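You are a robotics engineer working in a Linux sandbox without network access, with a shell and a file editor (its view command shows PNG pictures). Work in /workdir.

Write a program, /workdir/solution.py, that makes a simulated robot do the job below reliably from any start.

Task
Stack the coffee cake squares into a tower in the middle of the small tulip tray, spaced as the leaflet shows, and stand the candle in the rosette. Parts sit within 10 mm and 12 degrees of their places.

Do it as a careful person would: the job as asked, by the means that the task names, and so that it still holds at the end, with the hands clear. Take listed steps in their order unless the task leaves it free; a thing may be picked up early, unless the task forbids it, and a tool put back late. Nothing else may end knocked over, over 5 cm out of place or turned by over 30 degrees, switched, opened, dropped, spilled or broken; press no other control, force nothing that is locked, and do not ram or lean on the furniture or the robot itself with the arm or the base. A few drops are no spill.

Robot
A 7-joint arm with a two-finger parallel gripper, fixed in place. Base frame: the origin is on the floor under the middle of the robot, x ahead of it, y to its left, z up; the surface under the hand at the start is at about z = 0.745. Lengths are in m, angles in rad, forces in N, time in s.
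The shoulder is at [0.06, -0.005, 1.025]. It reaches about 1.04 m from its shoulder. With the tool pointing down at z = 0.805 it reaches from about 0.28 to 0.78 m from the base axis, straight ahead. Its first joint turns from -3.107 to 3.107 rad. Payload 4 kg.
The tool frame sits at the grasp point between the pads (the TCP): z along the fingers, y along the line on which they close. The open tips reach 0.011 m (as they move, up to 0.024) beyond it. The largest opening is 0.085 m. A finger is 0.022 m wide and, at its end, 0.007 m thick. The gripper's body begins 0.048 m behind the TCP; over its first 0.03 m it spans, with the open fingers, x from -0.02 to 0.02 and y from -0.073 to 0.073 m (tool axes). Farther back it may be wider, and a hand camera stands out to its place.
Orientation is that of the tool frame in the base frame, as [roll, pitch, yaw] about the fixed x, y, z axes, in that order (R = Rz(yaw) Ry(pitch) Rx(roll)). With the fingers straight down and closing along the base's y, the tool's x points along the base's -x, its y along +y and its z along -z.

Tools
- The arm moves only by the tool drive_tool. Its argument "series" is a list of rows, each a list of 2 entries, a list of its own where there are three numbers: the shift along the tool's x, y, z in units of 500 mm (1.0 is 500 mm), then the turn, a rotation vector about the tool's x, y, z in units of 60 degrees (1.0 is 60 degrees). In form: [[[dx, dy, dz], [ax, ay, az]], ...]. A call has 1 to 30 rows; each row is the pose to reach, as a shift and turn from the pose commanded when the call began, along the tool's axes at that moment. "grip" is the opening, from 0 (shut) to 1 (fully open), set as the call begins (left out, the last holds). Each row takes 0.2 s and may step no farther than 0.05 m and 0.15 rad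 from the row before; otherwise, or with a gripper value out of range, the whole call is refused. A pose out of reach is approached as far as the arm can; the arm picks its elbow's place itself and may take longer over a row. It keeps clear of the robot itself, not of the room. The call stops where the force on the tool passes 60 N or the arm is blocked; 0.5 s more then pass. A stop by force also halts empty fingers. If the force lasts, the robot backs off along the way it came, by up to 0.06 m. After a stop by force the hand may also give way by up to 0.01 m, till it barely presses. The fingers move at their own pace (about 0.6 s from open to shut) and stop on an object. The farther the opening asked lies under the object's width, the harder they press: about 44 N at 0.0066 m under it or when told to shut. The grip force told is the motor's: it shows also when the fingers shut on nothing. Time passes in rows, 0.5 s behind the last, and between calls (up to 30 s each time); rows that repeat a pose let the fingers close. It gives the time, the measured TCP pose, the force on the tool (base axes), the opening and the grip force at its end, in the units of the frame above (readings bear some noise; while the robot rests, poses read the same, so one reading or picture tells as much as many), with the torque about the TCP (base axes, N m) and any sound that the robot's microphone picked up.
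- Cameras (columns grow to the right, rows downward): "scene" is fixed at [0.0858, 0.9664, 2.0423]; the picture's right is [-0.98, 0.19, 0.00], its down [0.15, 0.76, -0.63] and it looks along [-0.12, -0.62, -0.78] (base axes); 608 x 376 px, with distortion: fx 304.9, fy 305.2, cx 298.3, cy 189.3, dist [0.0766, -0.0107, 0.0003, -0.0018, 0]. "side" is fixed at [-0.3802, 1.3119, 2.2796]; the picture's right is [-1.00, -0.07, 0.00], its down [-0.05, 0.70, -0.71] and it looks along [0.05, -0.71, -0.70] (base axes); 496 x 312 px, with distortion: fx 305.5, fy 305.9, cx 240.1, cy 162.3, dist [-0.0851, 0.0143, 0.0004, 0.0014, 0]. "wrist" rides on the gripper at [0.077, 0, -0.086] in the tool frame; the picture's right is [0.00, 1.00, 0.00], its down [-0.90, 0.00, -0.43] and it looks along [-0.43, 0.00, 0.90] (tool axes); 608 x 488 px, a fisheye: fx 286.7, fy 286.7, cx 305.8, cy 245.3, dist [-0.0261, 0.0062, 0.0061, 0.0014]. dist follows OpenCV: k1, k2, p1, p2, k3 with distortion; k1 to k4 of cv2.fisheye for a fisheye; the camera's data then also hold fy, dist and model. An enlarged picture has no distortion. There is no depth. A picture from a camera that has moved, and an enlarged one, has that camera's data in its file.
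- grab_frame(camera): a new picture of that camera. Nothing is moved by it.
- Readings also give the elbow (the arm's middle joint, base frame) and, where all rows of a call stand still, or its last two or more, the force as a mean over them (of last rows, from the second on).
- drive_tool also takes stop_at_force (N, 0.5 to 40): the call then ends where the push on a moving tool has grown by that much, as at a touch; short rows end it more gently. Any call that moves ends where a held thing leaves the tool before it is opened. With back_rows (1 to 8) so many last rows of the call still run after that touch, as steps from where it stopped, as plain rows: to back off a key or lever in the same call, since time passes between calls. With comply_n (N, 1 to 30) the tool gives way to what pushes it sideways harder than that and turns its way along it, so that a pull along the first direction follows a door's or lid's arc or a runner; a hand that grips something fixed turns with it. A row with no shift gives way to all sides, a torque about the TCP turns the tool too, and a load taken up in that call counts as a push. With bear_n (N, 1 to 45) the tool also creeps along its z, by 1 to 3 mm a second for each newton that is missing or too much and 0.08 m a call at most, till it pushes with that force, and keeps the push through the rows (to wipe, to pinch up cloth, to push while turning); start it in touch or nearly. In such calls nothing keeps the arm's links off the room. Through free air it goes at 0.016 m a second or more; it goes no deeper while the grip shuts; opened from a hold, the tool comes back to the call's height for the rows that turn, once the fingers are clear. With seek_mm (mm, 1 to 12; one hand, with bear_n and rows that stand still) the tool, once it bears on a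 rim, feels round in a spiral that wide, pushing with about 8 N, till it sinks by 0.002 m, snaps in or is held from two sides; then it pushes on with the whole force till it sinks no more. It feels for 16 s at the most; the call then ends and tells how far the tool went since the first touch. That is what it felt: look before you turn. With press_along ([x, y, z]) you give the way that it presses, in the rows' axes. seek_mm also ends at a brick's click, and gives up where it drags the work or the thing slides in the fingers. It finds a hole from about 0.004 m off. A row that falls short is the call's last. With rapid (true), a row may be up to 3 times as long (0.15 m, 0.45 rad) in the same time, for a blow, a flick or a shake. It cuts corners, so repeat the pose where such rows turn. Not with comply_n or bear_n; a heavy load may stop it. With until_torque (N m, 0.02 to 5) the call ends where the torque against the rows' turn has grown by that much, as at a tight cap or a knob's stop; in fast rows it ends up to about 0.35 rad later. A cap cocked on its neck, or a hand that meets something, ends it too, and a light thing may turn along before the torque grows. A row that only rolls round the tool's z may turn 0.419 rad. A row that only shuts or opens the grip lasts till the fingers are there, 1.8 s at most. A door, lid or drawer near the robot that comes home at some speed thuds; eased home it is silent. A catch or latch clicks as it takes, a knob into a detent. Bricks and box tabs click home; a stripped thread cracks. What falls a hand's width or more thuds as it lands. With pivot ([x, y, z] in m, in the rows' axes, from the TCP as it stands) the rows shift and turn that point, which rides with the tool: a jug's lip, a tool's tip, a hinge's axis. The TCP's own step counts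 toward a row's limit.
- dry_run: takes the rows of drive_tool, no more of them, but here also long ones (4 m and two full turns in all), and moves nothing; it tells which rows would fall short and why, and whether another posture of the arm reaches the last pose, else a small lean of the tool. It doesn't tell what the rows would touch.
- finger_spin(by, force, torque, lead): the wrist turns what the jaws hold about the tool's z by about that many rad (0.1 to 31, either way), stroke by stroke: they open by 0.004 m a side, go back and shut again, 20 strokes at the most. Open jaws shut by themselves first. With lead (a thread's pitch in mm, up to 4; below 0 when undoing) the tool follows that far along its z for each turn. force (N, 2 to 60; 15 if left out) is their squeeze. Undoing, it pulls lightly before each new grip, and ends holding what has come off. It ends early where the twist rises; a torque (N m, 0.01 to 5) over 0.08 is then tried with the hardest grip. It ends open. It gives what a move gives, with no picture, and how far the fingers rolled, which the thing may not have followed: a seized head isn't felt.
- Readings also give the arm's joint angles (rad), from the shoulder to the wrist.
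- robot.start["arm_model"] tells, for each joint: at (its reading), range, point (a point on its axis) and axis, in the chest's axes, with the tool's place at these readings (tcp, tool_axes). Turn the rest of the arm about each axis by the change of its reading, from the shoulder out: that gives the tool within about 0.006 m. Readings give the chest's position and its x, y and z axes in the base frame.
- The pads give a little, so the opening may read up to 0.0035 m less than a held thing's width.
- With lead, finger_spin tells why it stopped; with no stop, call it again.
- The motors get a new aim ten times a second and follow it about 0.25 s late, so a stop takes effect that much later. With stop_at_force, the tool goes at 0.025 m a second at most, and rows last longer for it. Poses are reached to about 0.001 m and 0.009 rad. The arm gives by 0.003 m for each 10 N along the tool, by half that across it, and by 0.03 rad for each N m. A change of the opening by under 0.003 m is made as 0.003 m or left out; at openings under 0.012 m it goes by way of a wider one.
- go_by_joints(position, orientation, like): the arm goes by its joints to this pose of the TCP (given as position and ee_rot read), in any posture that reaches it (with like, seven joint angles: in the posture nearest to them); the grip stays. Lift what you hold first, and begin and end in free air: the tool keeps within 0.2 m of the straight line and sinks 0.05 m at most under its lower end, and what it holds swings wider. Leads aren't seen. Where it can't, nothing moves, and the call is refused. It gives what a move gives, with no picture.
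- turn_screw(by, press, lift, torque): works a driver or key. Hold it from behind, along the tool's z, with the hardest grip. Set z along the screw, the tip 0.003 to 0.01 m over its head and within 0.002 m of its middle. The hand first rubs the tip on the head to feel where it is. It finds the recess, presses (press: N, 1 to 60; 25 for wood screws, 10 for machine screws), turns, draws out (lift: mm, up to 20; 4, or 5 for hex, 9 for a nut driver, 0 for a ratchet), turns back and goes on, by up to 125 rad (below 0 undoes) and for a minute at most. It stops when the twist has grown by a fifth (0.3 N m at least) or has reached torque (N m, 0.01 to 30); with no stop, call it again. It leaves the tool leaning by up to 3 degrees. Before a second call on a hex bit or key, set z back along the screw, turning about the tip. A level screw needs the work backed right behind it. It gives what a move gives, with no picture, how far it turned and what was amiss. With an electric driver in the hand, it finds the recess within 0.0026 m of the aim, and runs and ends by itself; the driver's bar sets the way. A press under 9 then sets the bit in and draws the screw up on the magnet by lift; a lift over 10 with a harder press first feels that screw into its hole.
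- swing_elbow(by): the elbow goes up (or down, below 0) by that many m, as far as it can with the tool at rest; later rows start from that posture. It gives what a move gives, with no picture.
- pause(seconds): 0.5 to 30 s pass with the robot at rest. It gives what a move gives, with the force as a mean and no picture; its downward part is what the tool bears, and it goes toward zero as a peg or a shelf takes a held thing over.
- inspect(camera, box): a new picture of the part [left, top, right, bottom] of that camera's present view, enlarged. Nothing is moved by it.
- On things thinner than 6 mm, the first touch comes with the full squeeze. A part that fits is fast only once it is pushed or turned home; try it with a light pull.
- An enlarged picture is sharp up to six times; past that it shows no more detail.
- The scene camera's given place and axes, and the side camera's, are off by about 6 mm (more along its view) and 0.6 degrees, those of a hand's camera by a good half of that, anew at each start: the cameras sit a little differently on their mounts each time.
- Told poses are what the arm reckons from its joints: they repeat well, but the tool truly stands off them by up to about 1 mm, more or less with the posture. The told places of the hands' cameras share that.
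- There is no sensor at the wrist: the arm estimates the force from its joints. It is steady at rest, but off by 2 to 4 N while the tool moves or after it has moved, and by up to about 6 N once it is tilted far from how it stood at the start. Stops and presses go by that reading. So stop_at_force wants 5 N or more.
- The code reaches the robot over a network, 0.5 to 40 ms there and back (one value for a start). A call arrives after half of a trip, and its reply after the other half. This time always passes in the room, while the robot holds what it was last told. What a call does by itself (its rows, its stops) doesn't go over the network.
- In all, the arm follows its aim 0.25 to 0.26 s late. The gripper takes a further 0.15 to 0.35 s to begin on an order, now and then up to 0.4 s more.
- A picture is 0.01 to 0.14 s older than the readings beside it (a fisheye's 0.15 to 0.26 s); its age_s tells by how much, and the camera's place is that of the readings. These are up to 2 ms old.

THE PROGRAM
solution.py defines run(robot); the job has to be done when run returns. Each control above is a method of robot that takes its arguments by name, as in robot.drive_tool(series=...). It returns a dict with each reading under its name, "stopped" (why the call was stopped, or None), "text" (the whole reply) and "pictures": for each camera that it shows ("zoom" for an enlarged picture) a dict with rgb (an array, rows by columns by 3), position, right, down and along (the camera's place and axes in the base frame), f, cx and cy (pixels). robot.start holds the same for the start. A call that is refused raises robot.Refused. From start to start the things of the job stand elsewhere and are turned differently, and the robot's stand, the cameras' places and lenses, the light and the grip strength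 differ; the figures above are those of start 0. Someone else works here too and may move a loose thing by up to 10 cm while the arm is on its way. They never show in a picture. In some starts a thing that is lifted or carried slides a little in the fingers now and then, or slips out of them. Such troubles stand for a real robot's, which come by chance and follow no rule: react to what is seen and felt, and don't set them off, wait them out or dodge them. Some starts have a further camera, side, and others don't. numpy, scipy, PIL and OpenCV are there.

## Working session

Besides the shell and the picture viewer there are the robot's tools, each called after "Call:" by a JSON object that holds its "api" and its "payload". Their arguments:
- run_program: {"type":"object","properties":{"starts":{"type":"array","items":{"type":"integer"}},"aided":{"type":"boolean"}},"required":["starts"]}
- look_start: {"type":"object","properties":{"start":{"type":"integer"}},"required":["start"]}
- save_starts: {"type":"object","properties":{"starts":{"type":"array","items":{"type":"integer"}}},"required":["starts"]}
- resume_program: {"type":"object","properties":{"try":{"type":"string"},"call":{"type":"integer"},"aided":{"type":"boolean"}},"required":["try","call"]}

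Start 0 reads:
time: 0.0
position: [0.4288, -0.2107, 1.0774]
ee_rot: [-3.142, 0.0, 3.142]
wrist_force: [0.0, 0.0, 0.0]
moment: [0.0, 0.0, 0.0]
width: 0.0851
finger_force: 0.0
joint angles: [-0.03, 0.302, 0.686, 1.456, -0.19, 1.452, -2.424]
elbow: [0.189, -0.0111, 1.4251]
chest position: [0.0, -0.0, 1.0248]
chest axes: [[1.0, 0.0, 0.0], [0.0, 1.0, 0.0], [0.0, 0.0, 1.0]]
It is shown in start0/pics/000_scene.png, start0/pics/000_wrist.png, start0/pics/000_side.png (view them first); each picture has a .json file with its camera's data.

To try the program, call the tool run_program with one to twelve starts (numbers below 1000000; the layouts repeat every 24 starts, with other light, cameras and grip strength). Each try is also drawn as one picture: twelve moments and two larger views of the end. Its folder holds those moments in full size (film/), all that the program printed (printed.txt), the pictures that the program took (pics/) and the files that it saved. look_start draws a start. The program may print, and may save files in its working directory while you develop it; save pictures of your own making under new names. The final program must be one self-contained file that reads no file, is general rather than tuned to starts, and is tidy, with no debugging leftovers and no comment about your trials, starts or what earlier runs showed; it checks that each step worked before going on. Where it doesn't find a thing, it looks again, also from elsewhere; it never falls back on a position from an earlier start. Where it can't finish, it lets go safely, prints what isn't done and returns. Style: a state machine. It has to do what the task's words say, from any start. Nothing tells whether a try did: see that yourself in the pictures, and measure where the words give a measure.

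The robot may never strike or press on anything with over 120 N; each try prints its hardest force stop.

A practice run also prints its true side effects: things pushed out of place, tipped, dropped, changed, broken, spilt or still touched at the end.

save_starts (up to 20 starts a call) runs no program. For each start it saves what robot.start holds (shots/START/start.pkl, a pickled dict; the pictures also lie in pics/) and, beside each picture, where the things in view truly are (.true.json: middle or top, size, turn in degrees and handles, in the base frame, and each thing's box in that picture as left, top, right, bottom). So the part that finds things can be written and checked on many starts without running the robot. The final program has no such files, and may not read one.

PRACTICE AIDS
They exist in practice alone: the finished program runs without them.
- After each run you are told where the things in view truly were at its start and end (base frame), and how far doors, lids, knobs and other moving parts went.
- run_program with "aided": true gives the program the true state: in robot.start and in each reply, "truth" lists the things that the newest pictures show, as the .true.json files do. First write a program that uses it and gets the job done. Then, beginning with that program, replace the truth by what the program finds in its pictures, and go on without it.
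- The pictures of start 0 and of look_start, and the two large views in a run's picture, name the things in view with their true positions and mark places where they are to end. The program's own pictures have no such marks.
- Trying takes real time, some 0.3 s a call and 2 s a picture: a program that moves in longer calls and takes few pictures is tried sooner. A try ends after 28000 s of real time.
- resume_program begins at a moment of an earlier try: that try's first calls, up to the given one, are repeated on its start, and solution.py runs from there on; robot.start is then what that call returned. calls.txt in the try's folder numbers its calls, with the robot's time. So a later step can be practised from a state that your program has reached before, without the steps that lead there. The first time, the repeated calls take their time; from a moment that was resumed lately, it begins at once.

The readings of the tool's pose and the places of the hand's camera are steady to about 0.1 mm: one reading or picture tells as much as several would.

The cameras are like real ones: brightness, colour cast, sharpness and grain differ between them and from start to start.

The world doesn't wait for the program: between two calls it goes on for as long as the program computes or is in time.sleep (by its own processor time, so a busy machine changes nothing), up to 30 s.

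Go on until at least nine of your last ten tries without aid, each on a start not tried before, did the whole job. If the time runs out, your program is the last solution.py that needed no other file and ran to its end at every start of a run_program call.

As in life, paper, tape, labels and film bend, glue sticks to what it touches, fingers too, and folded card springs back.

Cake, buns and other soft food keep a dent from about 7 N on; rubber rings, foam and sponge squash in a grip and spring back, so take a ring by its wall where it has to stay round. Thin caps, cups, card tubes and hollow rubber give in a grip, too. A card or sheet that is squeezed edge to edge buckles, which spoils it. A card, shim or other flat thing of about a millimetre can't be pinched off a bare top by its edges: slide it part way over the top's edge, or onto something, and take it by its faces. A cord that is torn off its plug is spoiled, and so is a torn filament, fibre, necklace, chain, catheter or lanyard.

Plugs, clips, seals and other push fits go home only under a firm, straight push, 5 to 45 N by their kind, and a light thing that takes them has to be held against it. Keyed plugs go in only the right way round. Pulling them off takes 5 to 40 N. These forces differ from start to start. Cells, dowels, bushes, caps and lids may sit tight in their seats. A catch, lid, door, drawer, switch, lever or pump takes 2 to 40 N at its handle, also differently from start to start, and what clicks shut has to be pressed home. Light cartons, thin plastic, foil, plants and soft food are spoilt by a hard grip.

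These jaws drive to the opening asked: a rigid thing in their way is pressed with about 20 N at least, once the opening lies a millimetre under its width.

```bash
cd /workdir; ls -laR . | head -50; for f in start0/pics/*.json; do echo $f; cat $f; echo; done; python3 -c "import cv2, numpy, scipy; print(cv2.__version__, numpy.__version__, scipy.__version__)"; nproc; free -g
```

```text
.:
total 16
drwxr-xr-x  4 agent agent 4096 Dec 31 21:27 .
drwxr-xr-x 22 root  root  4096 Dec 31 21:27 ..
drwxr-xr-x  2 agent agent 4096 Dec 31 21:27 pics
drwxr-xr-x  3 agent agent 4096 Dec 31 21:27 start0

./pics:
total 8
drwxr-xr-x 2 agent agent 4096 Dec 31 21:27 .
drwxr-xr-x 4 agent agent 4096 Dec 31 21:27 ..

./start0:
total 12
drwxr-xr-x 3 agent agent 4096 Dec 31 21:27 .
drwxr-xr-x 4 agent agent 4096 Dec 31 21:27 ..
drwxr-xr-x 2 agent agent 4096 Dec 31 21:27 pics

./start0/pics:
total 1144
drwxr-xr-x 2 agent agent   4096 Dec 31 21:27 .
drwxr-xr-x 3 agent agent   4096 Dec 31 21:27 ..
-rw-r--r-- 1 agent agent    276 Jan  1  1970 000_scene.json
-rw-r--r-- 1 agent agent 416941 Jan  1  1970 000_scene.png
-rw-r--r-- 1 agent agent    278 Jan  1  1970 000_side.json
-rw-r--r-- 1 agent agent 251589 Jan  1  1970 000_side.png
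-rw-r--r-- 1 agent agent    272 Jan  1  1970 000_wrist.json
-rw-r--r-- 1 agent agent 475173 Jan  1  1970 000_wrist.png
start0/pics/000_scene.json
{"position": [0.0858, 0.9664, 2.0423], "right": [-0.9819, 0.1895, 0.0], "down": [0.1473, 0.7635, -0.6288], "along": [-0.1192, -0.6174, -0.7775], "f": 304.9, "cx": 298.3, "cy": 189.3, "fy": 305.2, "dist": [0.0766, -0.0107, 0.0003, -0.0018, 0], "model": "radial", "age_s": 0.07}
start0/pics/000_side.json
{"position": [-0.3802, 1.3119, 2.2796], "right": [-0.9974, -0.0721, 0.0], "down": [-0.0505, 0.6986, -0.7137], "along": [0.0514, -0.7119, -0.7004], "f": 305.5, "cx": 240.1, "cy": 162.3, "fy": 305.9, "dist": [-0.0851, 0.0143, 0.0004, 0.0014, 0], "model": "radial", "age_s": 0.101}
start0/pics/000_wrist.json
{"position": [0.3519, -0.2106, 1.1629], "right": [-0.0011, 1.0, -0.0002], "down": [0.9022, 0.001, 0.4314], "along": [0.4314, 0.0003, -0.9022], "f": 286.7, "cx": 305.8, "cy": 245.3, "fy": 286.7, "dist": [-0.0261, 0.0062, 0.0061, 0.0014], "model": "fisheye", "age_s": 0.252}
4.12.0 2.3.5 1.16.1
2
               total        used        free      shared  buff/cache   available
Mem:               3           0           3           0           0           3
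Swap:              0           0           0
```

View /workdir/start0/pics/000_scene.png

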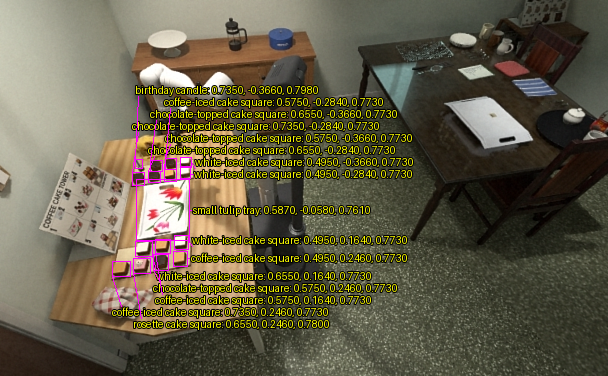

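View /workdir/start0/pics/000_wrist.png

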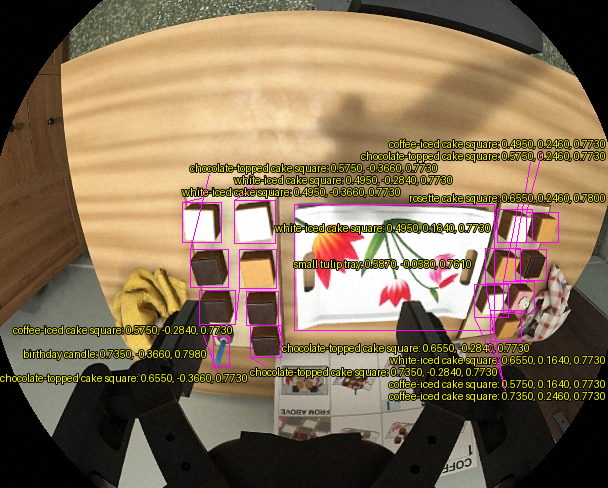

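View /workdir/start0/pics/000_side.png

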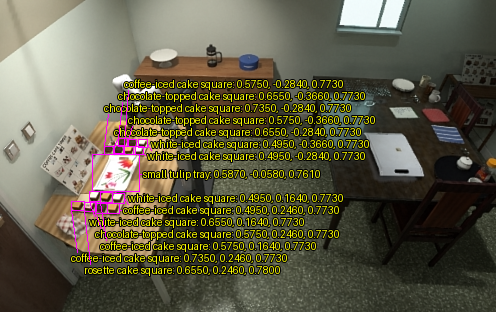

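Call:
{"api": "save_starts", "payload": {"starts": [0,1,2,3,4,5,6,7,8,9,10,11]}}

```text
shots/0: start.pkl, pics/000_scene.true.json, pics/000_wrist.true.json, pics/000_side.true.json
shots/1: start.pkl, pics/000_scene.true.json, pics/000_wrist.true.json, pics/000_side.true.json
shots/2: start.pkl, pics/000_scene.true.json, pics/000_wrist.true.json, pics/000_side.true.json
shots/3: start.pkl, pics/000_scene.true.json, pics/000_wrist.true.json, pics/000_side.true.json
shots/4: start.pkl, pics/000_scene.true.json, pics/000_wrist.true.json, pics/000_side.true.json
shots/5: start.pkl, pics/000_scene.true.json, pics/000_wrist.true.json, pics/000_side.true.json
shots/6: start.pkl, pics/000_scene.true.json, pics/000_wrist.true.json, pics/000_side.true.json
shots/7: start.pkl, pics/000_scene.true.json, pics/000_wrist.true.json, pics/000_side.true.json
shots/8: start.pkl, pics/000_scene.true.json, pics/000_wrist.true.json, pics/000_side.true.json
shots/9: start.pkl, pics/000_scene.true.json, pics/000_wrist.true.json, pics/000_side.true.json
shots/10: start.pkl, pics/000_scene.true.json, pics/000_wrist.true.json, pics/000_side.true.json
shots/11: start.pkl, pics/000_scene.true.json, pics/000_wrist.true.json, pics/000_side.true.json
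```

Call:
{"api": "look_start", "payload": {"start": 1}}

```text
time: 0.0
position: [0.3094, -0.3406, 1.0293]
ee_rot: [3.142, 0.002, 3.142]
wrist_force: [0.0, 0.0, 0.0]
moment: [0.0, 0.0, 0.0]
width: 0.0851
finger_force: 0.0
joint angles: [-0.93, 0.29, 0.019, 1.569, -0.007, 1.281, -2.192]
elbow: [0.128, -0.1002, 1.4281]
chest position: [0.0, -0.0001, 1.0248]
chest axes: [[1.0, 0.0, 0.0], [0.0, 1.0, 0.0], [0.0, 0.0, 1.0]]
pictures: runs/002_start1/pics/000_scene.png, runs/002_start1/pics/000_wrist.png, runs/002_start1/pics/000_side.png
```

```bash
cd /workdir; ls shots/0 shots/0/pics; cat shots/0/pics/000_wrist.true.json; python3 -c "
import pickle
s=pickle.load(open('shots/0/start.pkl','rb'))
for k,v in s.items():
    if k=='pictures':
        for c,p in v.items(): print(c,{a:(b if a!='rgb' else b.shape) for a,b in p.items()})
    else: print(k,v)
"
```

```text
shots/0:
pics
start.pkl

shots/0/pics:
000_scene.json
000_scene.png
000_scene.true.json
000_side.json
000_side.png
000_side.true.json
000_wrist.json
000_wrist.png
000_wrist.true.json
{"time_s": 0.0, "things": [{"name": "small tulip tray", "centre": [0.587, -0.058, 0.761], "size": [0.333, 0.224, 0.033], "yaw": -89.0, "tilt": 0, "foot_top_z": [0.745, 0.778], "handles": [[0.584, 0.103, 0.771], [0.589, -0.218, 0.771]], "box": [294, 204, 494, 330]}, {"name": "chocolate-topped cake square", "centre": [0.655, -0.284, 0.773], "size": [0.048, 0.048, 0.036], "yaw": -88.0, "tilt": 0, "foot_top_z": [0.755, 0.791], "box": [246, 291, 278, 325]}, {"name": "white-iced cake square", "centre": [0.495, -0.366, 0.773], "size": [0.048, 0.048, 0.036], "yaw": -94.0, "tilt": 0, "foot_top_z": [0.755, 0.791], "box": [182, 202, 221, 242]}, {"name": "white-iced cake square", "centre": [0.655, 0.164, 0.773], "size": [0.048, 0.048, 0.036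], "yaw": -91.0, "tilt": 0, "foot_top_z": [0.755, 0.791], "box": [474, 284, 508, 317]}, {"name": "white-iced cake square", "centre": [0.495, -0.284, 0.773], "size": [0.048, 0.048, 0.036], "yaw": -83.0, "tilt": 0, "foot_top_z": [0.755, 0.791], "box": [234, 200, 275, 243]}, {"name": "chocolate-topped cake square", "centre": [0.575, -0.366, 0.773], "size": [0.048, 0.048, 0.036], "yaw": -84.0, "tilt": 0, "foot_top_z": [0.755, 0.791], "box": [190, 249, 228, 287]}, {"name": "chocolate-topped cake square", "centre": [0.735, -0.284, 0.773], "size": [0.048, 0.048, 0.036], "yaw": -85.0, "tilt": 0, "foot_top_z": [0.755, 0.791], "box": [250, 325, 281, 357]}, {"name": "white-iced cake square", "centre": [0.495, 0.164, 0.773], "size": [0.048, 0.048, 0.036], "yaw": -92.0, "tilt": 0, "foot_top_z": [0.755, 0.791], "box": [497, 209, 532, 242]}, {"name": "chocolate-topped cake square", "centre": [0.575, 0.246, 0.773], "size": [0.048, 0.048, 0.036], "yaw": -90.0, "tilt": 0, "foot_top_z": [0.755, 0.791], "box": [515, 249, 546, 280]}, {"name": "chocolate-topped cake square", "centre": [0.655, -0.366, 0.773], "size": [0.048, 0.048, 0.036], "yaw": -88.0, "tilt": 0, "foot_top_z": [0.755, 0.791], "box": [199, 290, 235, 324]}, {"name": "coffee-iced cake square", "centre": [0.575, 0.164, 0.773], "size": [0.048, 0.048, 0.036], "yaw": -96.0, "tilt": 0, "foot_top_z": [0.755, 0.791], "box": [485, 248, 520, 283]}, {"name": "coffee-iced cake square", "centre": [0.495, 0.246, 0.773], "size": [0.048, 0.048, 0.036], "yaw": -89.0, "tilt": 0, "foot_top_z": [0.755, 0.791], "box": [526, 212, 558, 242]}, {"name": "coffee-iced cake square", "centre": [0.735, 0.246, 0.773], "size": [0.048, 0.048, 0.036], "yaw": -93.0, "tilt": 0, "foot_top_z": [0.755, 0.791], "box": [490, 310, 521, 341]}, {"name": "coffee-iced cake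 square", "centre": [0.575, -0.284, 0.773], "size": [0.048, 0.048, 0.036], "yaw": -85.0, "tilt": 0, "foot_top_z": [0.755, 0.791], "box": [239, 249, 276, 288]}, {"name": "rosette cake square", "centre": [0.655, 0.246, 0.78], "size": [0.048, 0.048, 0.05], "yaw": -96.0, "tilt": 0, "foot_top_z": [0.755, 0.805], "box": [503, 281, 534, 313]}, {"name": "birthday candle", "centre": [0.735, -0.366, 0.798], "size": [0.014, 0.014, 0.079], "yaw": -90.0, "tilt": 0, "foot_top_z": [0.758, 0.837], "box": [213, 336, 229, 367]}]}stopped None
text time: 0.0
position: [0.4288, -0.2107, 1.0774]
ee_rot: [-3.142, 0.0, 3.142]
wrist_force: [0.0, 0.0, 0.0]
moment: [0.0, 0.0, 0.0]
width: 0.0851
finger_force: 0.0
joint angles: [-0.03, 0.302, 0.686, 1.456, -0.19, 1.452, -2.424]
elbow: [0.189, -0.0111, 1.4251]
chest position: [0.0, -0.0, 1.0248]
chest axes: [[1.0, 0.0, 0.0], [0.0, 1.0, 0.0], [0.0, 0.0, 1.0]]
time 0.0
position [0.4288, -0.2107, 1.0774]
ee_rot [-3.142, 0.0, 3.142]
wrist_force [0.0, 0.0, 0.0]
moment [0.0, 0.0, 0.0]
width 0.0851
finger_force 0.0
joint angles [-0.03, 0.302, 0.686, 1.456, -0.19, 1.452, -2.424]
elbow [0.189, -0.0111, 1.4251]
chest position [0.0, -0.0, 1.0248]
chest axes [[1.0, 0.0, 0.0], [0.0, 1.0, 0.0], [0.0, 0.0, 1.0]]
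scene {'position': array([0.0858, 0.9664, 2.0423]), 'right': array([-0.9819,  0.1895,  0.    ]), 'down': array([ 0.1473,  0.7635, -0.6288]), 'along': array([-0.1192, -0.6174, -0.7775]), 'f': 304.9, 'cx': 298.3, 'cy': 189.3, 'fy': 305.2, 'dist': array([ 0.0766, -0.0107,  0.0003, -0.0018,  0.    ]), 'model': 'radial', 'age_s': 0.07, 'rgb': (376, 608, 3)}
wrist {'position': array([ 0.3519, -0.2106,  1.1629]), 'right': array([-1.1e-03,  1.0e+00, -2.0e-04]), 'down': array([0.9022, 0.001 , 0.4314]), 'along': array([ 4.314e-01,  3.000e-04, -9.022e-01]), 'f': 286.7, 'cx': 305.8, 'cy': 245.3, 'fy': 286.7, 'dist': array([-0.0261,  0.0062,  0.0061,  0.0014]), 'model': 'fisheye', 'age_s': 0.252, 'rgb': (488, 608, 3)}
side {'position': array([-0.3802,  1.3119,  2.2796]), 'right': array([-0.9974, -0.0721,  0.    ]), 'down': array([-0.0505,  0.6986, -0.7137]), 'along': array([ 0.0514, -0.7119, -0.7004]), 'f': 305.5, 'cx': 240.1, 'cy': 162.3, 'fy': 305.9, 'dist': array([-0.0851,  0.0143,  0.0004,  0.0014,  0.    ]), 'model': 'radial', 'age_s': 0.101, 'rgb': (312, 496, 3)}
arm_model {'at': [-0.02967, 0.30247, 0.68591, 1.45473, -0.19111, 1.45159, -2.42496], 'range': [[-3.05433, 3.05433], [-2.19911, 2.19911], [-3.05433, 3.05433], [0.03491, 2.53073], [-3.05433, 3.05433], [-2.04204, 2.04204], [-3.05433, 3.05433]], 'point': [[0.06, 0.0, -0.1284], [0.0598, -0.0054, 0.0], [0.1223, -0.0136, 0.2008], [0.1889, -0.0107, 0.4005], [0.3491, -0.1417, 0.3746], [0.4286, -0.2106, 0.362], [0.4287, -0.2105, 0.1946]], 'axis': [[0.0, 0.0, 1.0], [0.0297, 0.9996, 0.0], [-0.2978, 0.0089, -0.9546], [0.6273, 0.7556, -0.1887], [-0.7492, 0.6517, 0.1185], [0.6563, 0.7545, -0.0001], [-0.0003, 0.0004, 1.0]], 'slides': [False, False, False, False, False, False, False], 'tcp': [0.4288, -0.2105, 0.0525], 'tool_axes': [[-1.0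, -0.0008, -0.0003], [-0.0008, 1.0, -0.0004], [0.0003, -0.0004, -1.0]]}
```

View /workdir/shots/0/pics/000_wrist.png

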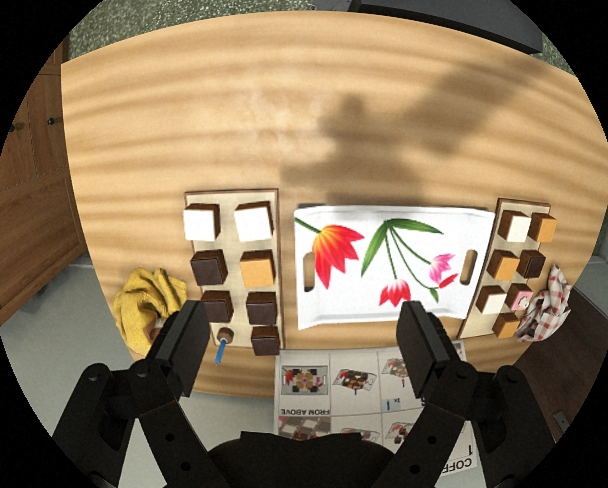

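View /workdir/runs/002_start1/pics/000_scene.png

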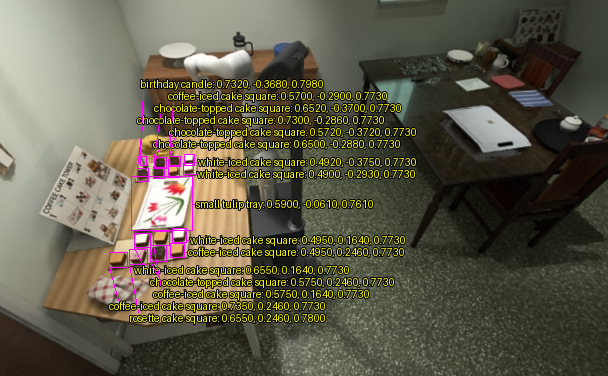

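Call:
{"api": "save_starts", "payload": {"starts": [12,13,14,15,16,17,18,19,20,21,22,23]}}

```text
shots/12: start.pkl, pics/000_scene.true.json, pics/000_wrist.true.json, pics/000_side.true.json
shots/13: start.pkl, pics/000_scene.true.json, pics/000_wrist.true.json, pics/000_side.true.json
shots/14: start.pkl, pics/000_scene.true.json, pics/000_wrist.true.json, pics/000_side.true.json
shots/15: start.pkl, pics/000_scene.true.json, pics/000_wrist.true.json, pics/000_side.true.json
shots/16: start.pkl, pics/000_scene.true.json, pics/000_wrist.true.json, pics/000_side.true.json
shots/17: start.pkl, pics/000_scene.true.json, pics/000_wrist.true.json, pics/000_side.true.json
shots/18: start.pkl, pics/000_scene.true.json, pics/000_wrist.true.json, pics/000_side.true.json
shots/19: start.pkl, pics/000_scene.true.json, pics/000_wrist.true.json, pics/000_side.true.json
shots/20: start.pkl, pics/000_scene.true.json, pics/000_wrist.true.json, pics/000_side.true.json
shots/21: start.pkl, pics/000_scene.true.json, pics/000_wrist.true.json, pics/000_side.true.json
shots/22: start.pkl, pics/000_scene.true.json, pics/000_wrist.true.json, pics/000_side.true.json
shots/23: start.pkl, pics/000_scene.true.json, pics/000_wrist.true.json, pics/000_side.true.json
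```

```bash
cd /workdir; cat > tools_dump.py <<'E'
import json,glob,pickle,sys
for s in range(24):
    th={}
    try: st=pickle.load(open(f'shots/{s}/start.pkl','rb'))
    except: continue
    for f in glob.glob(f'shots/{s}/pics/*.true.json'):
        for t in json.load(open(f))['things']:
            th[(t['name'],tuple(t['centre']))]=t
    print('== start',s,st['position'],st['ee_rot'],list(st['pictures']),len(th))
    print('  '+'; '.join(f"{t['name'][:5]} {t['centre'][0]:.3f} {t['centre'][1]:.3f} {t['yaw']:.0f}" for k,t in sorted(th.items())))
    print('  ',{(t['name'][:5],tuple(t['size']),tuple(t['foot_top_z'])) for t in th.values()})
E
sleep 20; python3 tools_dump.py
```

```text
== start 0 [0.4288, -0.2107, 1.0774] [-3.142, 0.0, 3.142] ['scene', 'wrist', 'side'] 16
  birth 0.735 -0.366 -90; choco 0.575 -0.366 -84; choco 0.575 0.246 -90; choco 0.655 -0.366 -88; choco 0.655 -0.284 -88; choco 0.735 -0.284 -85; coffe 0.495 0.246 -89; coffe 0.575 -0.284 -85; coffe 0.575 0.164 -96; coffe 0.735 0.246 -93; roset 0.655 0.246 -96; small 0.587 -0.058 -89; white 0.495 -0.366 -94; white 0.495 -0.284 -83; white 0.495 0.164 -92; white 0.655 0.164 -91
   {('choco', (0.048, 0.048, 0.036), (0.755, 0.791)), ('birth', (0.014, 0.014, 0.079), (0.758, 0.837)), ('small', (0.333, 0.224, 0.033), (0.745, 0.778)), ('roset', (0.048, 0.048, 0.05), (0.755, 0.805)), ('white', (0.048, 0.048, 0.036), (0.755, 0.791)), ('coffe', (0.048, 0.048, 0.036), (0.755, 0.791))}
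== start 1 [0.3094, -0.3406, 1.0293] [3.142, 0.002, 3.142] ['scene', 'wrist', 'side'] 16
  birth 0.732 -0.368 -88; choco 0.572 -0.372 -83; choco 0.575 0.246 -90; choco 0.650 -0.288 -86; choco 0.652 -0.370 -86; choco 0.730 -0.286 -84; coffe 0.495 0.246 -89; coffe 0.570 -0.290 -83; coffe 0.575 0.164 -96; coffe 0.735 0.246 -93; roset 0.655 0.246 -96; small 0.590 -0.061 -94; white 0.490 -0.293 -82; white 0.492 -0.375 -92; white 0.495 0.164 -92; white 0.655 0.164 -91
   {('choco', (0.048, 0.048, 0.036), (0.755, 0.791)), ('birth', (0.014, 0.014, 0.079), (0.758, 0.837)), ('small', (0.333, 0.224, 0.033), (0.745, 0.778)), ('roset', (0.048, 0.048, 0.05), (0.755, 0.805)), ('white', (0.048, 0.048, 0.036), (0.755, 0.791)), ('coffe', (0.048, 0.048, 0.036), (0.755, 0.791))}
== start 2 [0.4952, -0.2238, 1.0464] [3.142, 0.0, -3.142] ['scene', 'wrist', 'side'] 16
  birth 0.730 -0.373 -91; choco 0.570 -0.371 -85; choco 0.575 0.246 -90; choco 0.650 -0.372 -88; choco 0.652 -0.290 -89; choco 0.732 -0.291 -86; coffe 0.495 0.246 -89; coffe 0.572 -0.289 -86; coffe 0.575 0.164 -96; coffe 0.735 0.246 -93; roset 0.655 0.246 -96; small 0.594 -0.061 -94; white 0.490 -0.370 -95; white 0.492 -0.288 -84; white 0.495 0.164 -92; white 0.655 0.164 -91
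   {('choco', (0.048, 0.048, 0.036), (0.755, 0.791)), ('birth', (0.014, 0.014, 0.079), (0.758, 0.837)), ('small', (0.333, 0.224, 0.033), (0.745, 0.778)), ('roset', (0.048, 0.048, 0.05), (0.755, 0.805)), ('white', (0.048, 0.048, 0.036), (0.755, 0.791)), ('coffe', (0.048, 0.048, 0.036), (0.755, 0.791))}
== start 3 [0.3498, 0.2982, 1.0691] [-3.141, 0.0, -3.14] ['scene', 'wrist', 'side'] 16
  birth 0.732 -0.273 -90; choco 0.572 -0.273 -84; choco 0.572 0.348 -92; choco 0.652 -0.273 -88; choco 0.652 -0.191 -88; choco 0.732 -0.191 -85; coffe 0.492 0.351 -92; coffe 0.569 0.266 -99; coffe 0.572 -0.191 -85; coffe 0.732 0.341 -96; roset 0.652 0.345 -98; small 0.576 0.036 -87; white 0.489 0.269 -94; white 0.492 -0.273 -94; white 0.492 -0.191 -83; white 0.649 0.263 -93
   {('choco', (0.048, 0.048, 0.036), (0.755, 0.791)), ('birth', (0.014, 0.014, 0.079), (0.758, 0.837)), ('small', (0.333, 0.224, 0.033), (0.745, 0.778)), ('roset', (0.048, 0.048, 0.05), (0.755, 0.805)), ('white', (0.048, 0.048, 0.036), (0.755, 0.791)), ('coffe', (0.048, 0.048, 0.036), (0.755, 0.791))}
== start 4 [0.4343, -0.1511, 1.0574] [-3.142, 0.0, -3.14] ['scene', 'wrist', 'side'] 16
  candl 0.615 -0.325 -90; choco 0.575 -0.366 -84; choco 0.575 0.246 -90; choco 0.655 -0.366 -88; choco 0.655 -0.284 -88; choco 0.735 -0.284 -85; coffe 0.495 0.246 -89; coffe 0.575 -0.284 -85; coffe 0.575 0.164 -96; coffe 0.735 0.246 -93; roset 0.648 0.268 157; small 0.578 -0.061 -88; white 0.495 -0.366 -94; white 0.495 -0.284 -83; white 0.495 0.164 -91; white 0.655 0.164 -91
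   {('choco', (0.048, 0.048, 0.036), (0.755, 0.791)), ('small', (0.333, 0.224, 0.033), (0.745, 0.778)), ('roset', (0.048, 0.048, 0.05), (0.755, 0.805)), ('white', (0.048, 0.048, 0.036), (0.755, 0.791)), ('candl', (0.15, 0.325, 0.028), (0.745, 0.773)), ('coffe', (0.048, 0.048, 0.036), (0.755, 0.791))}
== start 5 [0.4443, 0.1176, 1.09] [3.139, 0.0, 3.14] ['scene', 'wrist', 'side'] 16
  birth 0.728 -0.382 -94; choco 0.568 -0.372 -88; choco 0.579 0.230 89; choco 0.648 -0.377 -91; choco 0.653 -0.296 -92; choco 0.733 -0.301 -89; coffe 0.495 0.246 -89; coffe 0.573 -0.290 -88; coffe 0.575 0.164 -96; coffe 0.735 0.246 -93; roset 0.655 0.246 -96; small 0.581 -0.060 -93; white 0.488 -0.367 -97; white 0.493 -0.285 -87; white 0.495 0.164 -91; white 0.655 0.164 -91
   {('choco', (0.048, 0.048, 0.036), (0.755, 0.791)), ('birth', (0.014, 0.014, 0.079), (0.758, 0.837)), ('small', (0.333, 0.224, 0.033), (0.745, 0.778)), ('roset', (0.048, 0.048, 0.05), (0.755, 0.805)), ('white', (0.048, 0.048, 0.036), (0.755, 0.791)), ('coffe', (0.048, 0.048, 0.036), (0.755, 0.791))}
== start 6 [0.3932, -0.2309, 0.983] [-3.141, 0.0, -3.14] ['scene', 'wrist', 'side'] 16
  birth 0.735 -0.366 -90; choco 0.575 -0.366 -84; choco 0.575 0.246 -90; choco 0.655 -0.366 -88; choco 0.655 -0.284 -88; choco 0.735 -0.284 -85; coffe 0.495 0.246 -89; coffe 0.575 -0.284 -85; coffe 0.575 0.164 -96; coffe 0.735 0.246 -93; roset 0.655 0.246 -96; small 0.586 -0.061 -90; white 0.495 -0.366 -94; white 0.495 -0.284 -83; white 0.495 0.164 -91; white 0.655 0.164 -91
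   {('choco', (0.048, 0.048, 0.036), (0.755, 0.791)), ('birth', (0.014, 0.014, 0.079), (0.758, 0.837)), ('small', (0.333, 0.224, 0.033), (0.745, 0.778)), ('roset', (0.048, 0.048, 0.05), (0.755, 0.805)), ('white', (0.048, 0.048, 0.036), (0.755, 0.791)), ('coffe', (0.048, 0.048, 0.036), (0.755, 0.791))}
== start 7 [0.4583, 0.0371, 1.0599] [3.141, 0.0, -3.138] ['scene', 'wrist', 'side'] 16
  birth 0.735 -0.266 -90; choco 0.575 -0.266 -84; choco 0.578 0.357 -86; choco 0.655 -0.266 -88; choco 0.655 -0.184 -88; choco 0.735 -0.184 -85; coffe 0.491 0.355 -91; coffe 0.568 0.270 -98; coffe 0.575 -0.184 -85; coffe 0.731 0.346 -95; roset 0.651 0.349 -98; small 0.580 0.040 -90; white 0.495 -0.184 -83; white 0.502 0.268 88; white 0.532 -0.355 63; white 0.648 0.267 -93
   {('white', (0.048, 0.048, 0.036), (0.745, 0.781)), ('choco', (0.048, 0.048, 0.036), (0.755, 0.791)), ('birth', (0.014, 0.014, 0.079), (0.758, 0.837)), ('small', (0.333, 0.224, 0.033), (0.745, 0.778)), ('roset', (0.048, 0.048, 0.05), (0.755, 0.805)), ('white', (0.048, 0.048, 0.036), (0.755, 0.791)), ('coffe', (0.048, 0.048, 0.036), (0.755, 0.791))}
== start 8 [0.4649, -0.2572, 1.0559] [3.141, 0.0, -3.141] ['scene', 'wrist', 'side'] 16
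  birth 0.726 -0.422 -92; choco 0.566 -0.417 -86; choco 0.575 0.196 -90; choco 0.646 -0.419 -89; choco 0.648 -0.337 -90; choco 0.728 -0.340 -87; coffe 0.495 0.196 -89; coffe 0.568 -0.335 -86; coffe 0.575 0.114 -96; coffe 0.735 0.196 -93; roset 0.655 0.196 -96; small 0.599 -0.110 -90; white 0.486 -0.414 -96; white 0.488 -0.332 -85; white 0.495 0.114 -91; white 0.655 0.114 -91
   {('choco', (0.048, 0.048, 0.036), (0.755, 0.791)), ('birth', (0.014, 0.014, 0.079), (0.758, 0.837)), ('small', (0.333, 0.224, 0.033), (0.745, 0.778)), ('roset', (0.048, 0.048, 0.05), (0.755, 0.805)), ('white', (0.048, 0.048, 0.036), (0.755, 0.791)), ('coffe', (0.048, 0.048, 0.036), (0.755, 0.791))}
== start 9 [0.4267, 0.1713, 1.0832] [-3.142, 0.0, -3.142] ['scene', 'wrist', 'side'] 16
  birth 0.735 -0.166 -90; choco 0.575 -0.166 -84; choco 0.575 0.446 -90; choco 0.655 -0.166 -88; choco 0.655 -0.084 -88; choco 0.735 -0.084 -85; coffe 0.495 0.446 -89; coffe 0.575 -0.084 -85; coffe 0.575 0.364 -96; coffe 0.735 0.446 -93; roset 0.655 0.446 -96; small 0.596 0.143 -92; white 0.495 -0.194 33; white 0.495 -0.084 -83; white 0.495 0.364 -91; white 0.655 0.364 -91
   {('choco', (0.048, 0.048, 0.036), (0.755, 0.791)), ('birth', (0.014, 0.014, 0.079), (0.758, 0.837)), ('small', (0.333, 0.224, 0.033), (0.745, 0.778)), ('roset', (0.048, 0.048, 0.05), (0.755, 0.805)), ('white', (0.048, 0.048, 0.036), (0.755, 0.791)), ('coffe', (0.048, 0.048, 0.036), (0.755, 0.791))}
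== start 10 [0.4356, -0.2203, 1.0817] [3.14, -0.002, -3.142] ['scene', 'wrist', 'side'] 16
  birth 0.728 -0.383 -92; choco 0.568 -0.378 -86; choco 0.575 0.246 -90; choco 0.648 -0.380 -90; choco 0.651 -0.298 -90; choco 0.730 -0.301 -87; coffe 0.495 0.246 -89; coffe 0.571 -0.296 -87; coffe 0.575 0.164 -96; coffe 0.735 0.246 -93; roset 0.655 0.246 -96; small 0.543 -0.048 -18; white 0.488 -0.375 -96; white 0.491 -0.293 -85; white 0.495 0.164 -91; white 0.655 0.164 -91
   {('choco', (0.048, 0.048, 0.036), (0.755, 0.791)), ('birth', (0.014, 0.014, 0.079), (0.758, 0.837)), ('small', (0.333, 0.224, 0.033), (0.745, 0.778)), ('roset', (0.048, 0.048, 0.05), (0.755, 0.805)), ('white', (0.048, 0.048, 0.036), (0.755, 0.791)), ('coffe', (0.048, 0.048, 0.036), (0.755, 0.791))}
== start 11 [0.3175, -0.3327, 1.0237] [3.142, 0.004, -3.14] ['scene', 'wrist', 'side'] 16
  birth 0.735 -0.366 -90; choco 0.575 -0.366 -84; choco 0.575 0.246 -90; choco 0.655 -0.366 -88; choco 0.655 -0.284 -88; choco 0.735 -0.284 -85; coffe 0.495 0.246 -89; coffe 0.575 -0.284 -85; coffe 0.575 0.164 -96; coffe 0.735 0.246 -93; roset 0.655 0.246 -96; small 0.591 -0.057 -88; white 0.495 -0.284 -83; white 0.495 0.164 -91; white 0.538 -0.453 -112; white 0.655 0.164 -91
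   {('white', (0.048, 0.048, 0.036), (0.745, 0.781)), ('choco', (0.048, 0.048, 0.036), (0.755, 0.791)), ('birth', (0.014, 0.014, 0.079), (0.758, 0.837)), ('small', (0.333, 0.224, 0.033), (0.745, 0.778)), ('roset', (0.048, 0.048, 0.05), (0.755, 0.805)), ('white', (0.048, 0.048, 0.036), (0.755, 0.791)), ('coffe', (0.048, 0.048, 0.036), (0.755, 0.791))}
== start 12 [0.4261, 0.173, 1.0647] [-3.141, 0.0, 3.141] ['scene', 'wrist', 'side'] 16
  birth 0.726 -0.367 -90; choco 0.566 -0.368 -84; choco 0.571 0.256 -73; choco 0.646 -0.368 -87; choco 0.646 -0.286 -88; choco 0.726 -0.285 -85; coffe 0.495 0.246 -89; coffe 0.566 -0.286 -84; coffe 0.593 0.153 -90; coffe 0.735 0.246 -93; roset 0.655 0.246 -96; small 0.595 -0.063 -89; white 0.486 -0.287 -83; white 0.489 -0.400 162; white 0.495 0.164 -91; white 0.655 0.164 -91
   {('choco', (0.048, 0.048, 0.036), (0.755, 0.791)), ('birth', (0.014, 0.014, 0.079), (0.758, 0.837)), ('small', (0.333, 0.224, 0.033), (0.745, 0.778)), ('roset', (0.048, 0.048, 0.05), (0.755, 0.805)), ('white', (0.048, 0.048, 0.036), (0.755, 0.791)), ('coffe', (0.048, 0.048, 0.036), (0.755, 0.791))}
== start 13 [0.434, -0.1513, 1.0922] [3.141, 0.0, 3.141] ['scene', 'wrist', 'side'] 16
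  candl 0.615 -0.325 -90; choco 0.575 -0.366 -84; choco 0.575 0.246 -90; choco 0.655 -0.366 -88; choco 0.655 -0.284 -88; choco 0.735 -0.284 -85; coffe 0.495 0.246 -89; coffe 0.575 -0.284 -85; coffe 0.575 0.164 -96; coffe 0.735 0.246 -93; roset 0.646 0.271 -136; small 0.580 -0.060 -90; white 0.495 -0.366 -94; white 0.495 -0.284 -83; white 0.495 0.164 -91; white 0.655 0.164 -91
   {('choco', (0.048, 0.048, 0.036), (0.755, 0.791)), ('small', (0.333, 0.224, 0.033), (0.745, 0.778)), ('roset', (0.048, 0.048, 0.05), (0.755, 0.805)), ('white', (0.048, 0.048, 0.036), (0.755, 0.791)), ('candl', (0.15, 0.325, 0.028), (0.745, 0.773)), ('coffe', (0.048, 0.048, 0.036), (0.755, 0.791))}
== start 14 [0.4725, 0.2688, 1.0571] [3.14, 0.0, 3.142] ['scene', 'wrist', 'side'] 16
  birth 0.735 -0.366 -90; choco 0.575 -0.366 -84; choco 0.575 0.246 -90; choco 0.655 -0.366 -88; choco 0.659 -0.275 -58; choco 0.735 -0.284 -85; coffe 0.495 0.246 -89; coffe 0.575 -0.284 -85; coffe 0.575 0.164 -96; coffe 0.735 0.246 -93; roset 0.655 0.246 -96; small 0.580 -0.060 -90; white 0.495 -0.284 -83; white 0.495 0.164 -91; white 0.535 -0.454 -171; white 0.655 0.164 -91
   {('white', (0.048, 0.048, 0.036), (0.745, 0.781)), ('choco', (0.048, 0.048, 0.036), (0.755, 0.791)), ('birth', (0.014, 0.014, 0.079), (0.758, 0.837)), ('small', (0.333, 0.224, 0.033), (0.745, 0.778)), ('roset', (0.048, 0.048, 0.05), (0.755, 0.805)), ('white', (0.048, 0.048, 0.036), (0.755, 0.791)), ('coffe', (0.048, 0.048, 0.036), (0.755, 0.791))}
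== start 15 [0.3291, -0.368, 1.0193] [3.14, -0.002, -3.142] ['scene', 'wrist', 'side'] 16
  birth 0.735 -0.366 -90; choco 0.561 -0.367 -178; choco 0.571 0.249 -92; choco 0.655 -0.366 -88; choco 0.655 -0.284 -88; choco 0.735 -0.284 -85; coffe 0.491 0.252 -91; coffe 0.568 0.167 -98; coffe 0.575 -0.284 -85; coffe 0.731 0.244 -95; roset 0.651 0.247 -98; small 0.541 -0.084 6; white 0.489 0.170 -93; white 0.495 -0.366 -94; white 0.495 -0.284 -83; white 0.648 0.165 -93
   {('choco', (0.048, 0.048, 0.036), (0.755, 0.791)), ('birth', (0.014, 0.014, 0.079), (0.758, 0.837)), ('small', (0.333, 0.224, 0.033), (0.745, 0.778)), ('roset', (0.048, 0.048, 0.05), (0.755, 0.805)), ('white', (0.048, 0.048, 0.036), (0.755, 0.791)), ('coffe', (0.048, 0.048, 0.036), (0.755, 0.791))}
== start 16 [0.5196, -0.1587, 1.0299] [-3.142, 0.0, 3.141] ['scene', 'wrist', 'side'] 16
  birth 0.735 -0.366 -90; choco 0.575 -0.366 -84; choco 0.575 0.246 -90; choco 0.655 -0.366 -88; choco 0.655 -0.284 -88; choco 0.735 -0.284 -85; coffe 0.495 0.246 -89; coffe 0.566 0.160 51; coffe 0.575 -0.284 -85; coffe 0.735 0.246 -93; roset 0.641 0.265 101; small 0.580 -0.060 -90; white 0.495 -0.284 -83; white 0.495 0.164 -91; white 0.513 -0.444 -21; white 0.655 0.164 -91
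   {('white', (0.048, 0.048, 0.036), (0.745, 0.781)), ('choco', (0.048, 0.048, 0.036), (0.755, 0.791)), ('birth', (0.014, 0.014, 0.079), (0.758, 0.837)), ('small', (0.333, 0.224, 0.033), (0.745, 0.778)), ('roset', (0.048, 0.048, 0.05), (0.755, 0.805)), ('white', (0.048, 0.048, 0.036), (0.755, 0.791)), ('coffe', (0.048, 0.048, 0.036), (0.755, 0.791))}
== start 17 [0.4664, -0.2886, 0.9968] [-3.141, 0.0, -3.142] ['scene', 'wrist', 'side'] 16
  birth 0.728 -0.277 -90; choco 0.568 -0.278 -84; choco 0.569 0.348 -87; choco 0.647 -0.195 -88; choco 0.648 -0.277 -87; choco 0.727 -0.195 -85; coffe 0.489 0.344 -86; coffe 0.567 -0.196 -84; coffe 0.573 0.266 -93; coffe 0.729 0.355 -90; roset 0.649 0.352 -93; small 0.584 0.027 -88; white 0.487 -0.196 -83; white 0.488 -0.278 -93; white 0.493 0.262 -89; white 0.653 0.270 -88
   {('choco', (0.048, 0.048, 0.036), (0.755, 0.791)), ('birth', (0.014, 0.014, 0.079), (0.758, 0.837)), ('small', (0.333, 0.224, 0.033), (0.745, 0.778)), ('roset', (0.048, 0.048, 0.05), (0.755, 0.805)), ('white', (0.048, 0.048, 0.036), (0.755, 0.791)), ('coffe', (0.048, 0.048, 0.036), (0.755, 0.791))}
== start 18 [0.4096, 0.2867, 1.0674] [-3.141, 0.0, 3.14] ['scene', 'wrist', 'side'] 16
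  birth 0.735 -0.266 -90; choco 0.574 0.347 -91; choco 0.575 -0.266 -84; choco 0.655 -0.266 -88; choco 0.655 -0.184 -88; choco 0.735 -0.184 -85; coffe 0.494 0.347 -90; coffe 0.574 0.265 -97; coffe 0.575 -0.184 -85; coffe 0.734 0.345 -94; roset 0.654 0.346 -97; small 0.580 0.040 -90; white 0.494 0.265 -92; white 0.495 -0.184 -83; white 0.497 -0.281 156; white 0.654 0.264 -91
   {('choco', (0.048, 0.048, 0.036), (0.755, 0.791)), ('birth', (0.014, 0.014, 0.079), (0.758, 0.837)), ('small', (0.333, 0.224, 0.033), (0.745, 0.778)), ('roset', (0.048, 0.048, 0.05), (0.755, 0.805)), ('white', (0.048, 0.048, 0.036), (0.755, 0.791)), ('coffe', (0.048, 0.048, 0.036), (0.755, 0.791))}
== start 19 [0.4203, 0.3148, 0.9954] [3.14, -0.002, -3.142] ['scene', 'wrist', 'side'] 16
  birth 0.735 -0.366 -90; choco 0.575 -0.366 -84; choco 0.575 0.246 -90; choco 0.655 -0.366 -88; choco 0.655 -0.284 -88; choco 0.735 -0.284 -85; coffe 0.495 0.246 -89; coffe 0.575 -0.284 -85; coffe 0.575 0.164 -96; coffe 0.735 0.246 -93; roset 0.655 0.246 -96; small 0.590 -0.063 -89; white 0.495 -0.366 -94; white 0.495 -0.284 -83; white 0.495 0.164 -92; white 0.655 0.164 -91
   {('choco', (0.048, 0.048, 0.036), (0.755, 0.791)), ('birth', (0.014, 0.014, 0.079), (0.758, 0.837)), ('small', (0.333, 0.224, 0.033), (0.745, 0.778)), ('roset', (0.048, 0.048, 0.05), (0.755, 0.805)), ('white', (0.048, 0.048, 0.036), (0.755, 0.791)), ('coffe', (0.048, 0.048, 0.036), (0.755, 0.791))}
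== start 20 [0.5164, -0.0036, 1.0183] [-3.142, 0.0, 3.142] ['scene', 'wrist', 'side'] 16
  birth 0.735 -0.366 -90; choco 0.575 -0.366 -84; choco 0.575 0.246 -90; choco 0.655 -0.366 -88; choco 0.655 -0.284 -88; choco 0.735 -0.284 -85; coffe 0.495 0.246 -89; coffe 0.575 -0.284 -85; coffe 0.575 0.164 -96; coffe 0.735 0.246 -93; roset 0.655 0.246 -96; small 0.598 -0.065 -91; white 0.495 -0.366 -94; white 0.495 -0.284 -83; white 0.495 0.164 -92; white 0.655 0.164 -91
   {('choco', (0.048, 0.048, 0.036), (0.755, 0.791)), ('birth', (0.014, 0.014, 0.079), (0.758, 0.837)), ('small', (0.333, 0.224, 0.033), (0.745, 0.778)), ('roset', (0.048, 0.048, 0.05), (0.755, 0.805)), ('white', (0.048, 0.048, 0.036), (0.755, 0.791)), ('coffe', (0.048, 0.048, 0.036), (0.755, 0.791))}
== start 21 [0.4362, 0.1454, 1.059] [3.141, 0.0, -3.14] ['scene', 'wrist', 'side'] 16
  birth 0.735 -0.316 -90; choco 0.575 -0.316 -84; choco 0.575 0.296 -90; choco 0.655 -0.316 -88; choco 0.655 -0.234 -88; choco 0.735 -0.234 -85; coffe 0.495 0.296 -89; coffe 0.575 -0.234 -85; coffe 0.575 0.214 -96; coffe 0.735 0.296 -93; roset 0.655 0.296 -96; small 0.580 -0.017 -90; white 0.495 -0.316 -94; white 0.495 -0.234 -83; white 0.495 0.214 -91; white 0.655 0.214 -91
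   {('choco', (0.048, 0.048, 0.036), (0.755, 0.791)), ('birth', (0.014, 0.014, 0.079), (0.758, 0.837)), ('small', (0.333, 0.224, 0.033), (0.745, 0.778)), ('roset', (0.048, 0.048, 0.05), (0.755, 0.805)), ('white', (0.048, 0.048, 0.036), (0.755, 0.791)), ('coffe', (0.048, 0.048, 0.036), (0.755, 0.791))}
== start 22 [0.4158, -0.1091, 1.0883] [-3.141, 0.0, -3.142] ['scene', 'wrist', 'side'] 16
  birth 0.735 -0.366 -90; choco 0.575 -0.366 -84; choco 0.575 0.246 -90; choco 0.655 -0.366 -88; choco 0.655 -0.284 -88; choco 0.735 -0.284 -85; coffe 0.495 0.246 -89; coffe 0.575 -0.284 -85; coffe 0.575 0.164 -96; coffe 0.735 0.246 -93; roset 0.655 0.246 -96; small 0.590 -0.059 -87; white 0.485 0.166 84; white 0.495 -0.366 -94; white 0.495 -0.284 -83; white 0.655 0.164 -91
   {('choco', (0.048, 0.048, 0.036), (0.755, 0.791)), ('birth', (0.014, 0.014, 0.079), (0.758, 0.837)), ('small', (0.333, 0.224, 0.033), (0.745, 0.778)), ('roset', (0.048, 0.048, 0.05), (0.755, 0.805)), ('white', (0.048, 0.048, 0.036), (0.755, 0.791)), ('coffe', (0.048, 0.048, 0.036), (0.755, 0.791))}
== start 23 [0.4815, 0.2515, 1.0635] [-3.141, 0.0, 3.141] ['scene', 'wrist', 'side'] 16
  birth 0.735 -0.266 -90; choco 0.575 -0.266 -84; choco 0.575 0.346 -90; choco 0.655 -0.266 -88; choco 0.655 -0.184 -88; choco 0.735 -0.184 -85; coffe 0.471 0.343 97; coffe 0.575 -0.184 -85; coffe 0.575 0.264 -96; coffe 0.735 0.346 -93; roset 0.655 0.346 -96; small 0.594 0.040 -90; white 0.495 -0.266 -94; white 0.495 -0.184 -83; white 0.495 0.264 -91; white 0.655 0.264 -91
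   {('choco', (0.048, 0.048, 0.036), (0.755, 0.791)), ('birth', (0.014, 0.014, 0.079), (0.758, 0.837)), ('small', (0.333, 0.224, 0.033), (0.745, 0.778)), ('roset', (0.048, 0.048, 0.05), (0.755, 0.805)), ('white', (0.048, 0.048, 0.036), (0.755, 0.791)), ('coffe', (0.048, 0.048, 0.036), (0.755, 0.791))}
```

```bash
cd /workdir; cat > sheet.py <<'E'
import sys,cv2,numpy as np
def sheet(paths,out,cols=3,scale=1.0,labels=None):
    ims=[cv2.imread(p) if isinstance(p,str) else p for p in paths]
    h=max(i.shape[0] for i in ims); w=max(i.shape[1] for i in ims)
    rows=(len(ims)+cols-1)//cols
    S=np.zeros((rows*h,cols*w,3),np.uint8)
    for k,i in enumerate(ims):
        S[k//cols*h:k//cols*h+i.shape[0],k%cols*w:k%cols*w+i.shape[1]]=i
        l=labels[k] if labels else (paths[k] if isinstance(paths[k],str) else str(k))
        cv2.putText(S,str(l)[-40:],(k%cols*w+5,k//cols*h+18),0,0.55,(0,255,255),2)
    if scale!=1: S=cv2.resize(S,None,fx=scale,fy=scale,interpolation=cv2.INTER_AREA if scale<1 else cv2.INTER_CUBIC)
    cv2.imwrite(out,S)
if __name__=='__main__':
    sheet(sys.argv[4:],sys.argv[1],int(sys.argv[2]),float(sys.argv[3]))
E
mkdir -p v; python3 sheet.py v/a.png 3 1 shots/{4,7,10,13,15,22}/pics/000_wrist.png;  python3 sheet.py v/b.png 3 1 shots/{4,7,10,13,15,22,9,14,3}/pics/000_scene.png; python3 -c "
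import json
for s in (4,13,22):
  for c in ('wrist','scene'):
    for t in json.load(open(f'shots/{s}/pics/000_{c}.true.json'))['things']:
        if 'cand' in t['name']: print(s,c,t)
"
```

```text
4 wrist {'name': 'candle board', 'centre': [0.615, -0.325, 0.759], 'size': [0.15, 0.325, 0.028], 'yaw': -90.0, 'tilt': 0, 'foot_top_z': [0.745, 0.773], 'box': [145, 188, 255, 355]}
4 scene {'name': 'candle board', 'centre': [0.615, -0.325, 0.759], 'size': [0.15, 0.325, 0.028], 'yaw': -90.0, 'tilt': 0, 'foot_top_z': [0.745, 0.773], 'box': [124, 159, 186, 181]}
13 wrist {'name': 'candle board', 'centre': [0.615, -0.325, 0.759], 'size': [0.15, 0.325, 0.028], 'yaw': -90.0, 'tilt': 0, 'foot_top_z': [0.745, 0.773], 'box': [158, 180, 258, 339]}
13 scene {'name': 'candle board', 'centre': [0.615, -0.325, 0.759], 'size': [0.15, 0.325, 0.028], 'yaw': -90.0, 'tilt': 0, 'foot_top_z': [0.745, 0.773], 'box': [137, 155, 200, 177]}
22 wrist {'name': 'birthday candle', 'centre': [0.735, -0.366, 0.798], 'size': [0.014, 0.014, 0.079], 'yaw': -90.0, 'tilt': 0, 'foot_top_z': [0.758, 0.837]}
22 scene {'name': 'birthday candle', 'centre': [0.735, -0.366, 0.798], 'size': [0.014, 0.014, 0.079], 'yaw': -90.0, 'tilt': 0, 'foot_top_z': [0.758, 0.837], 'box': [532, 228, 541, 239]}
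```

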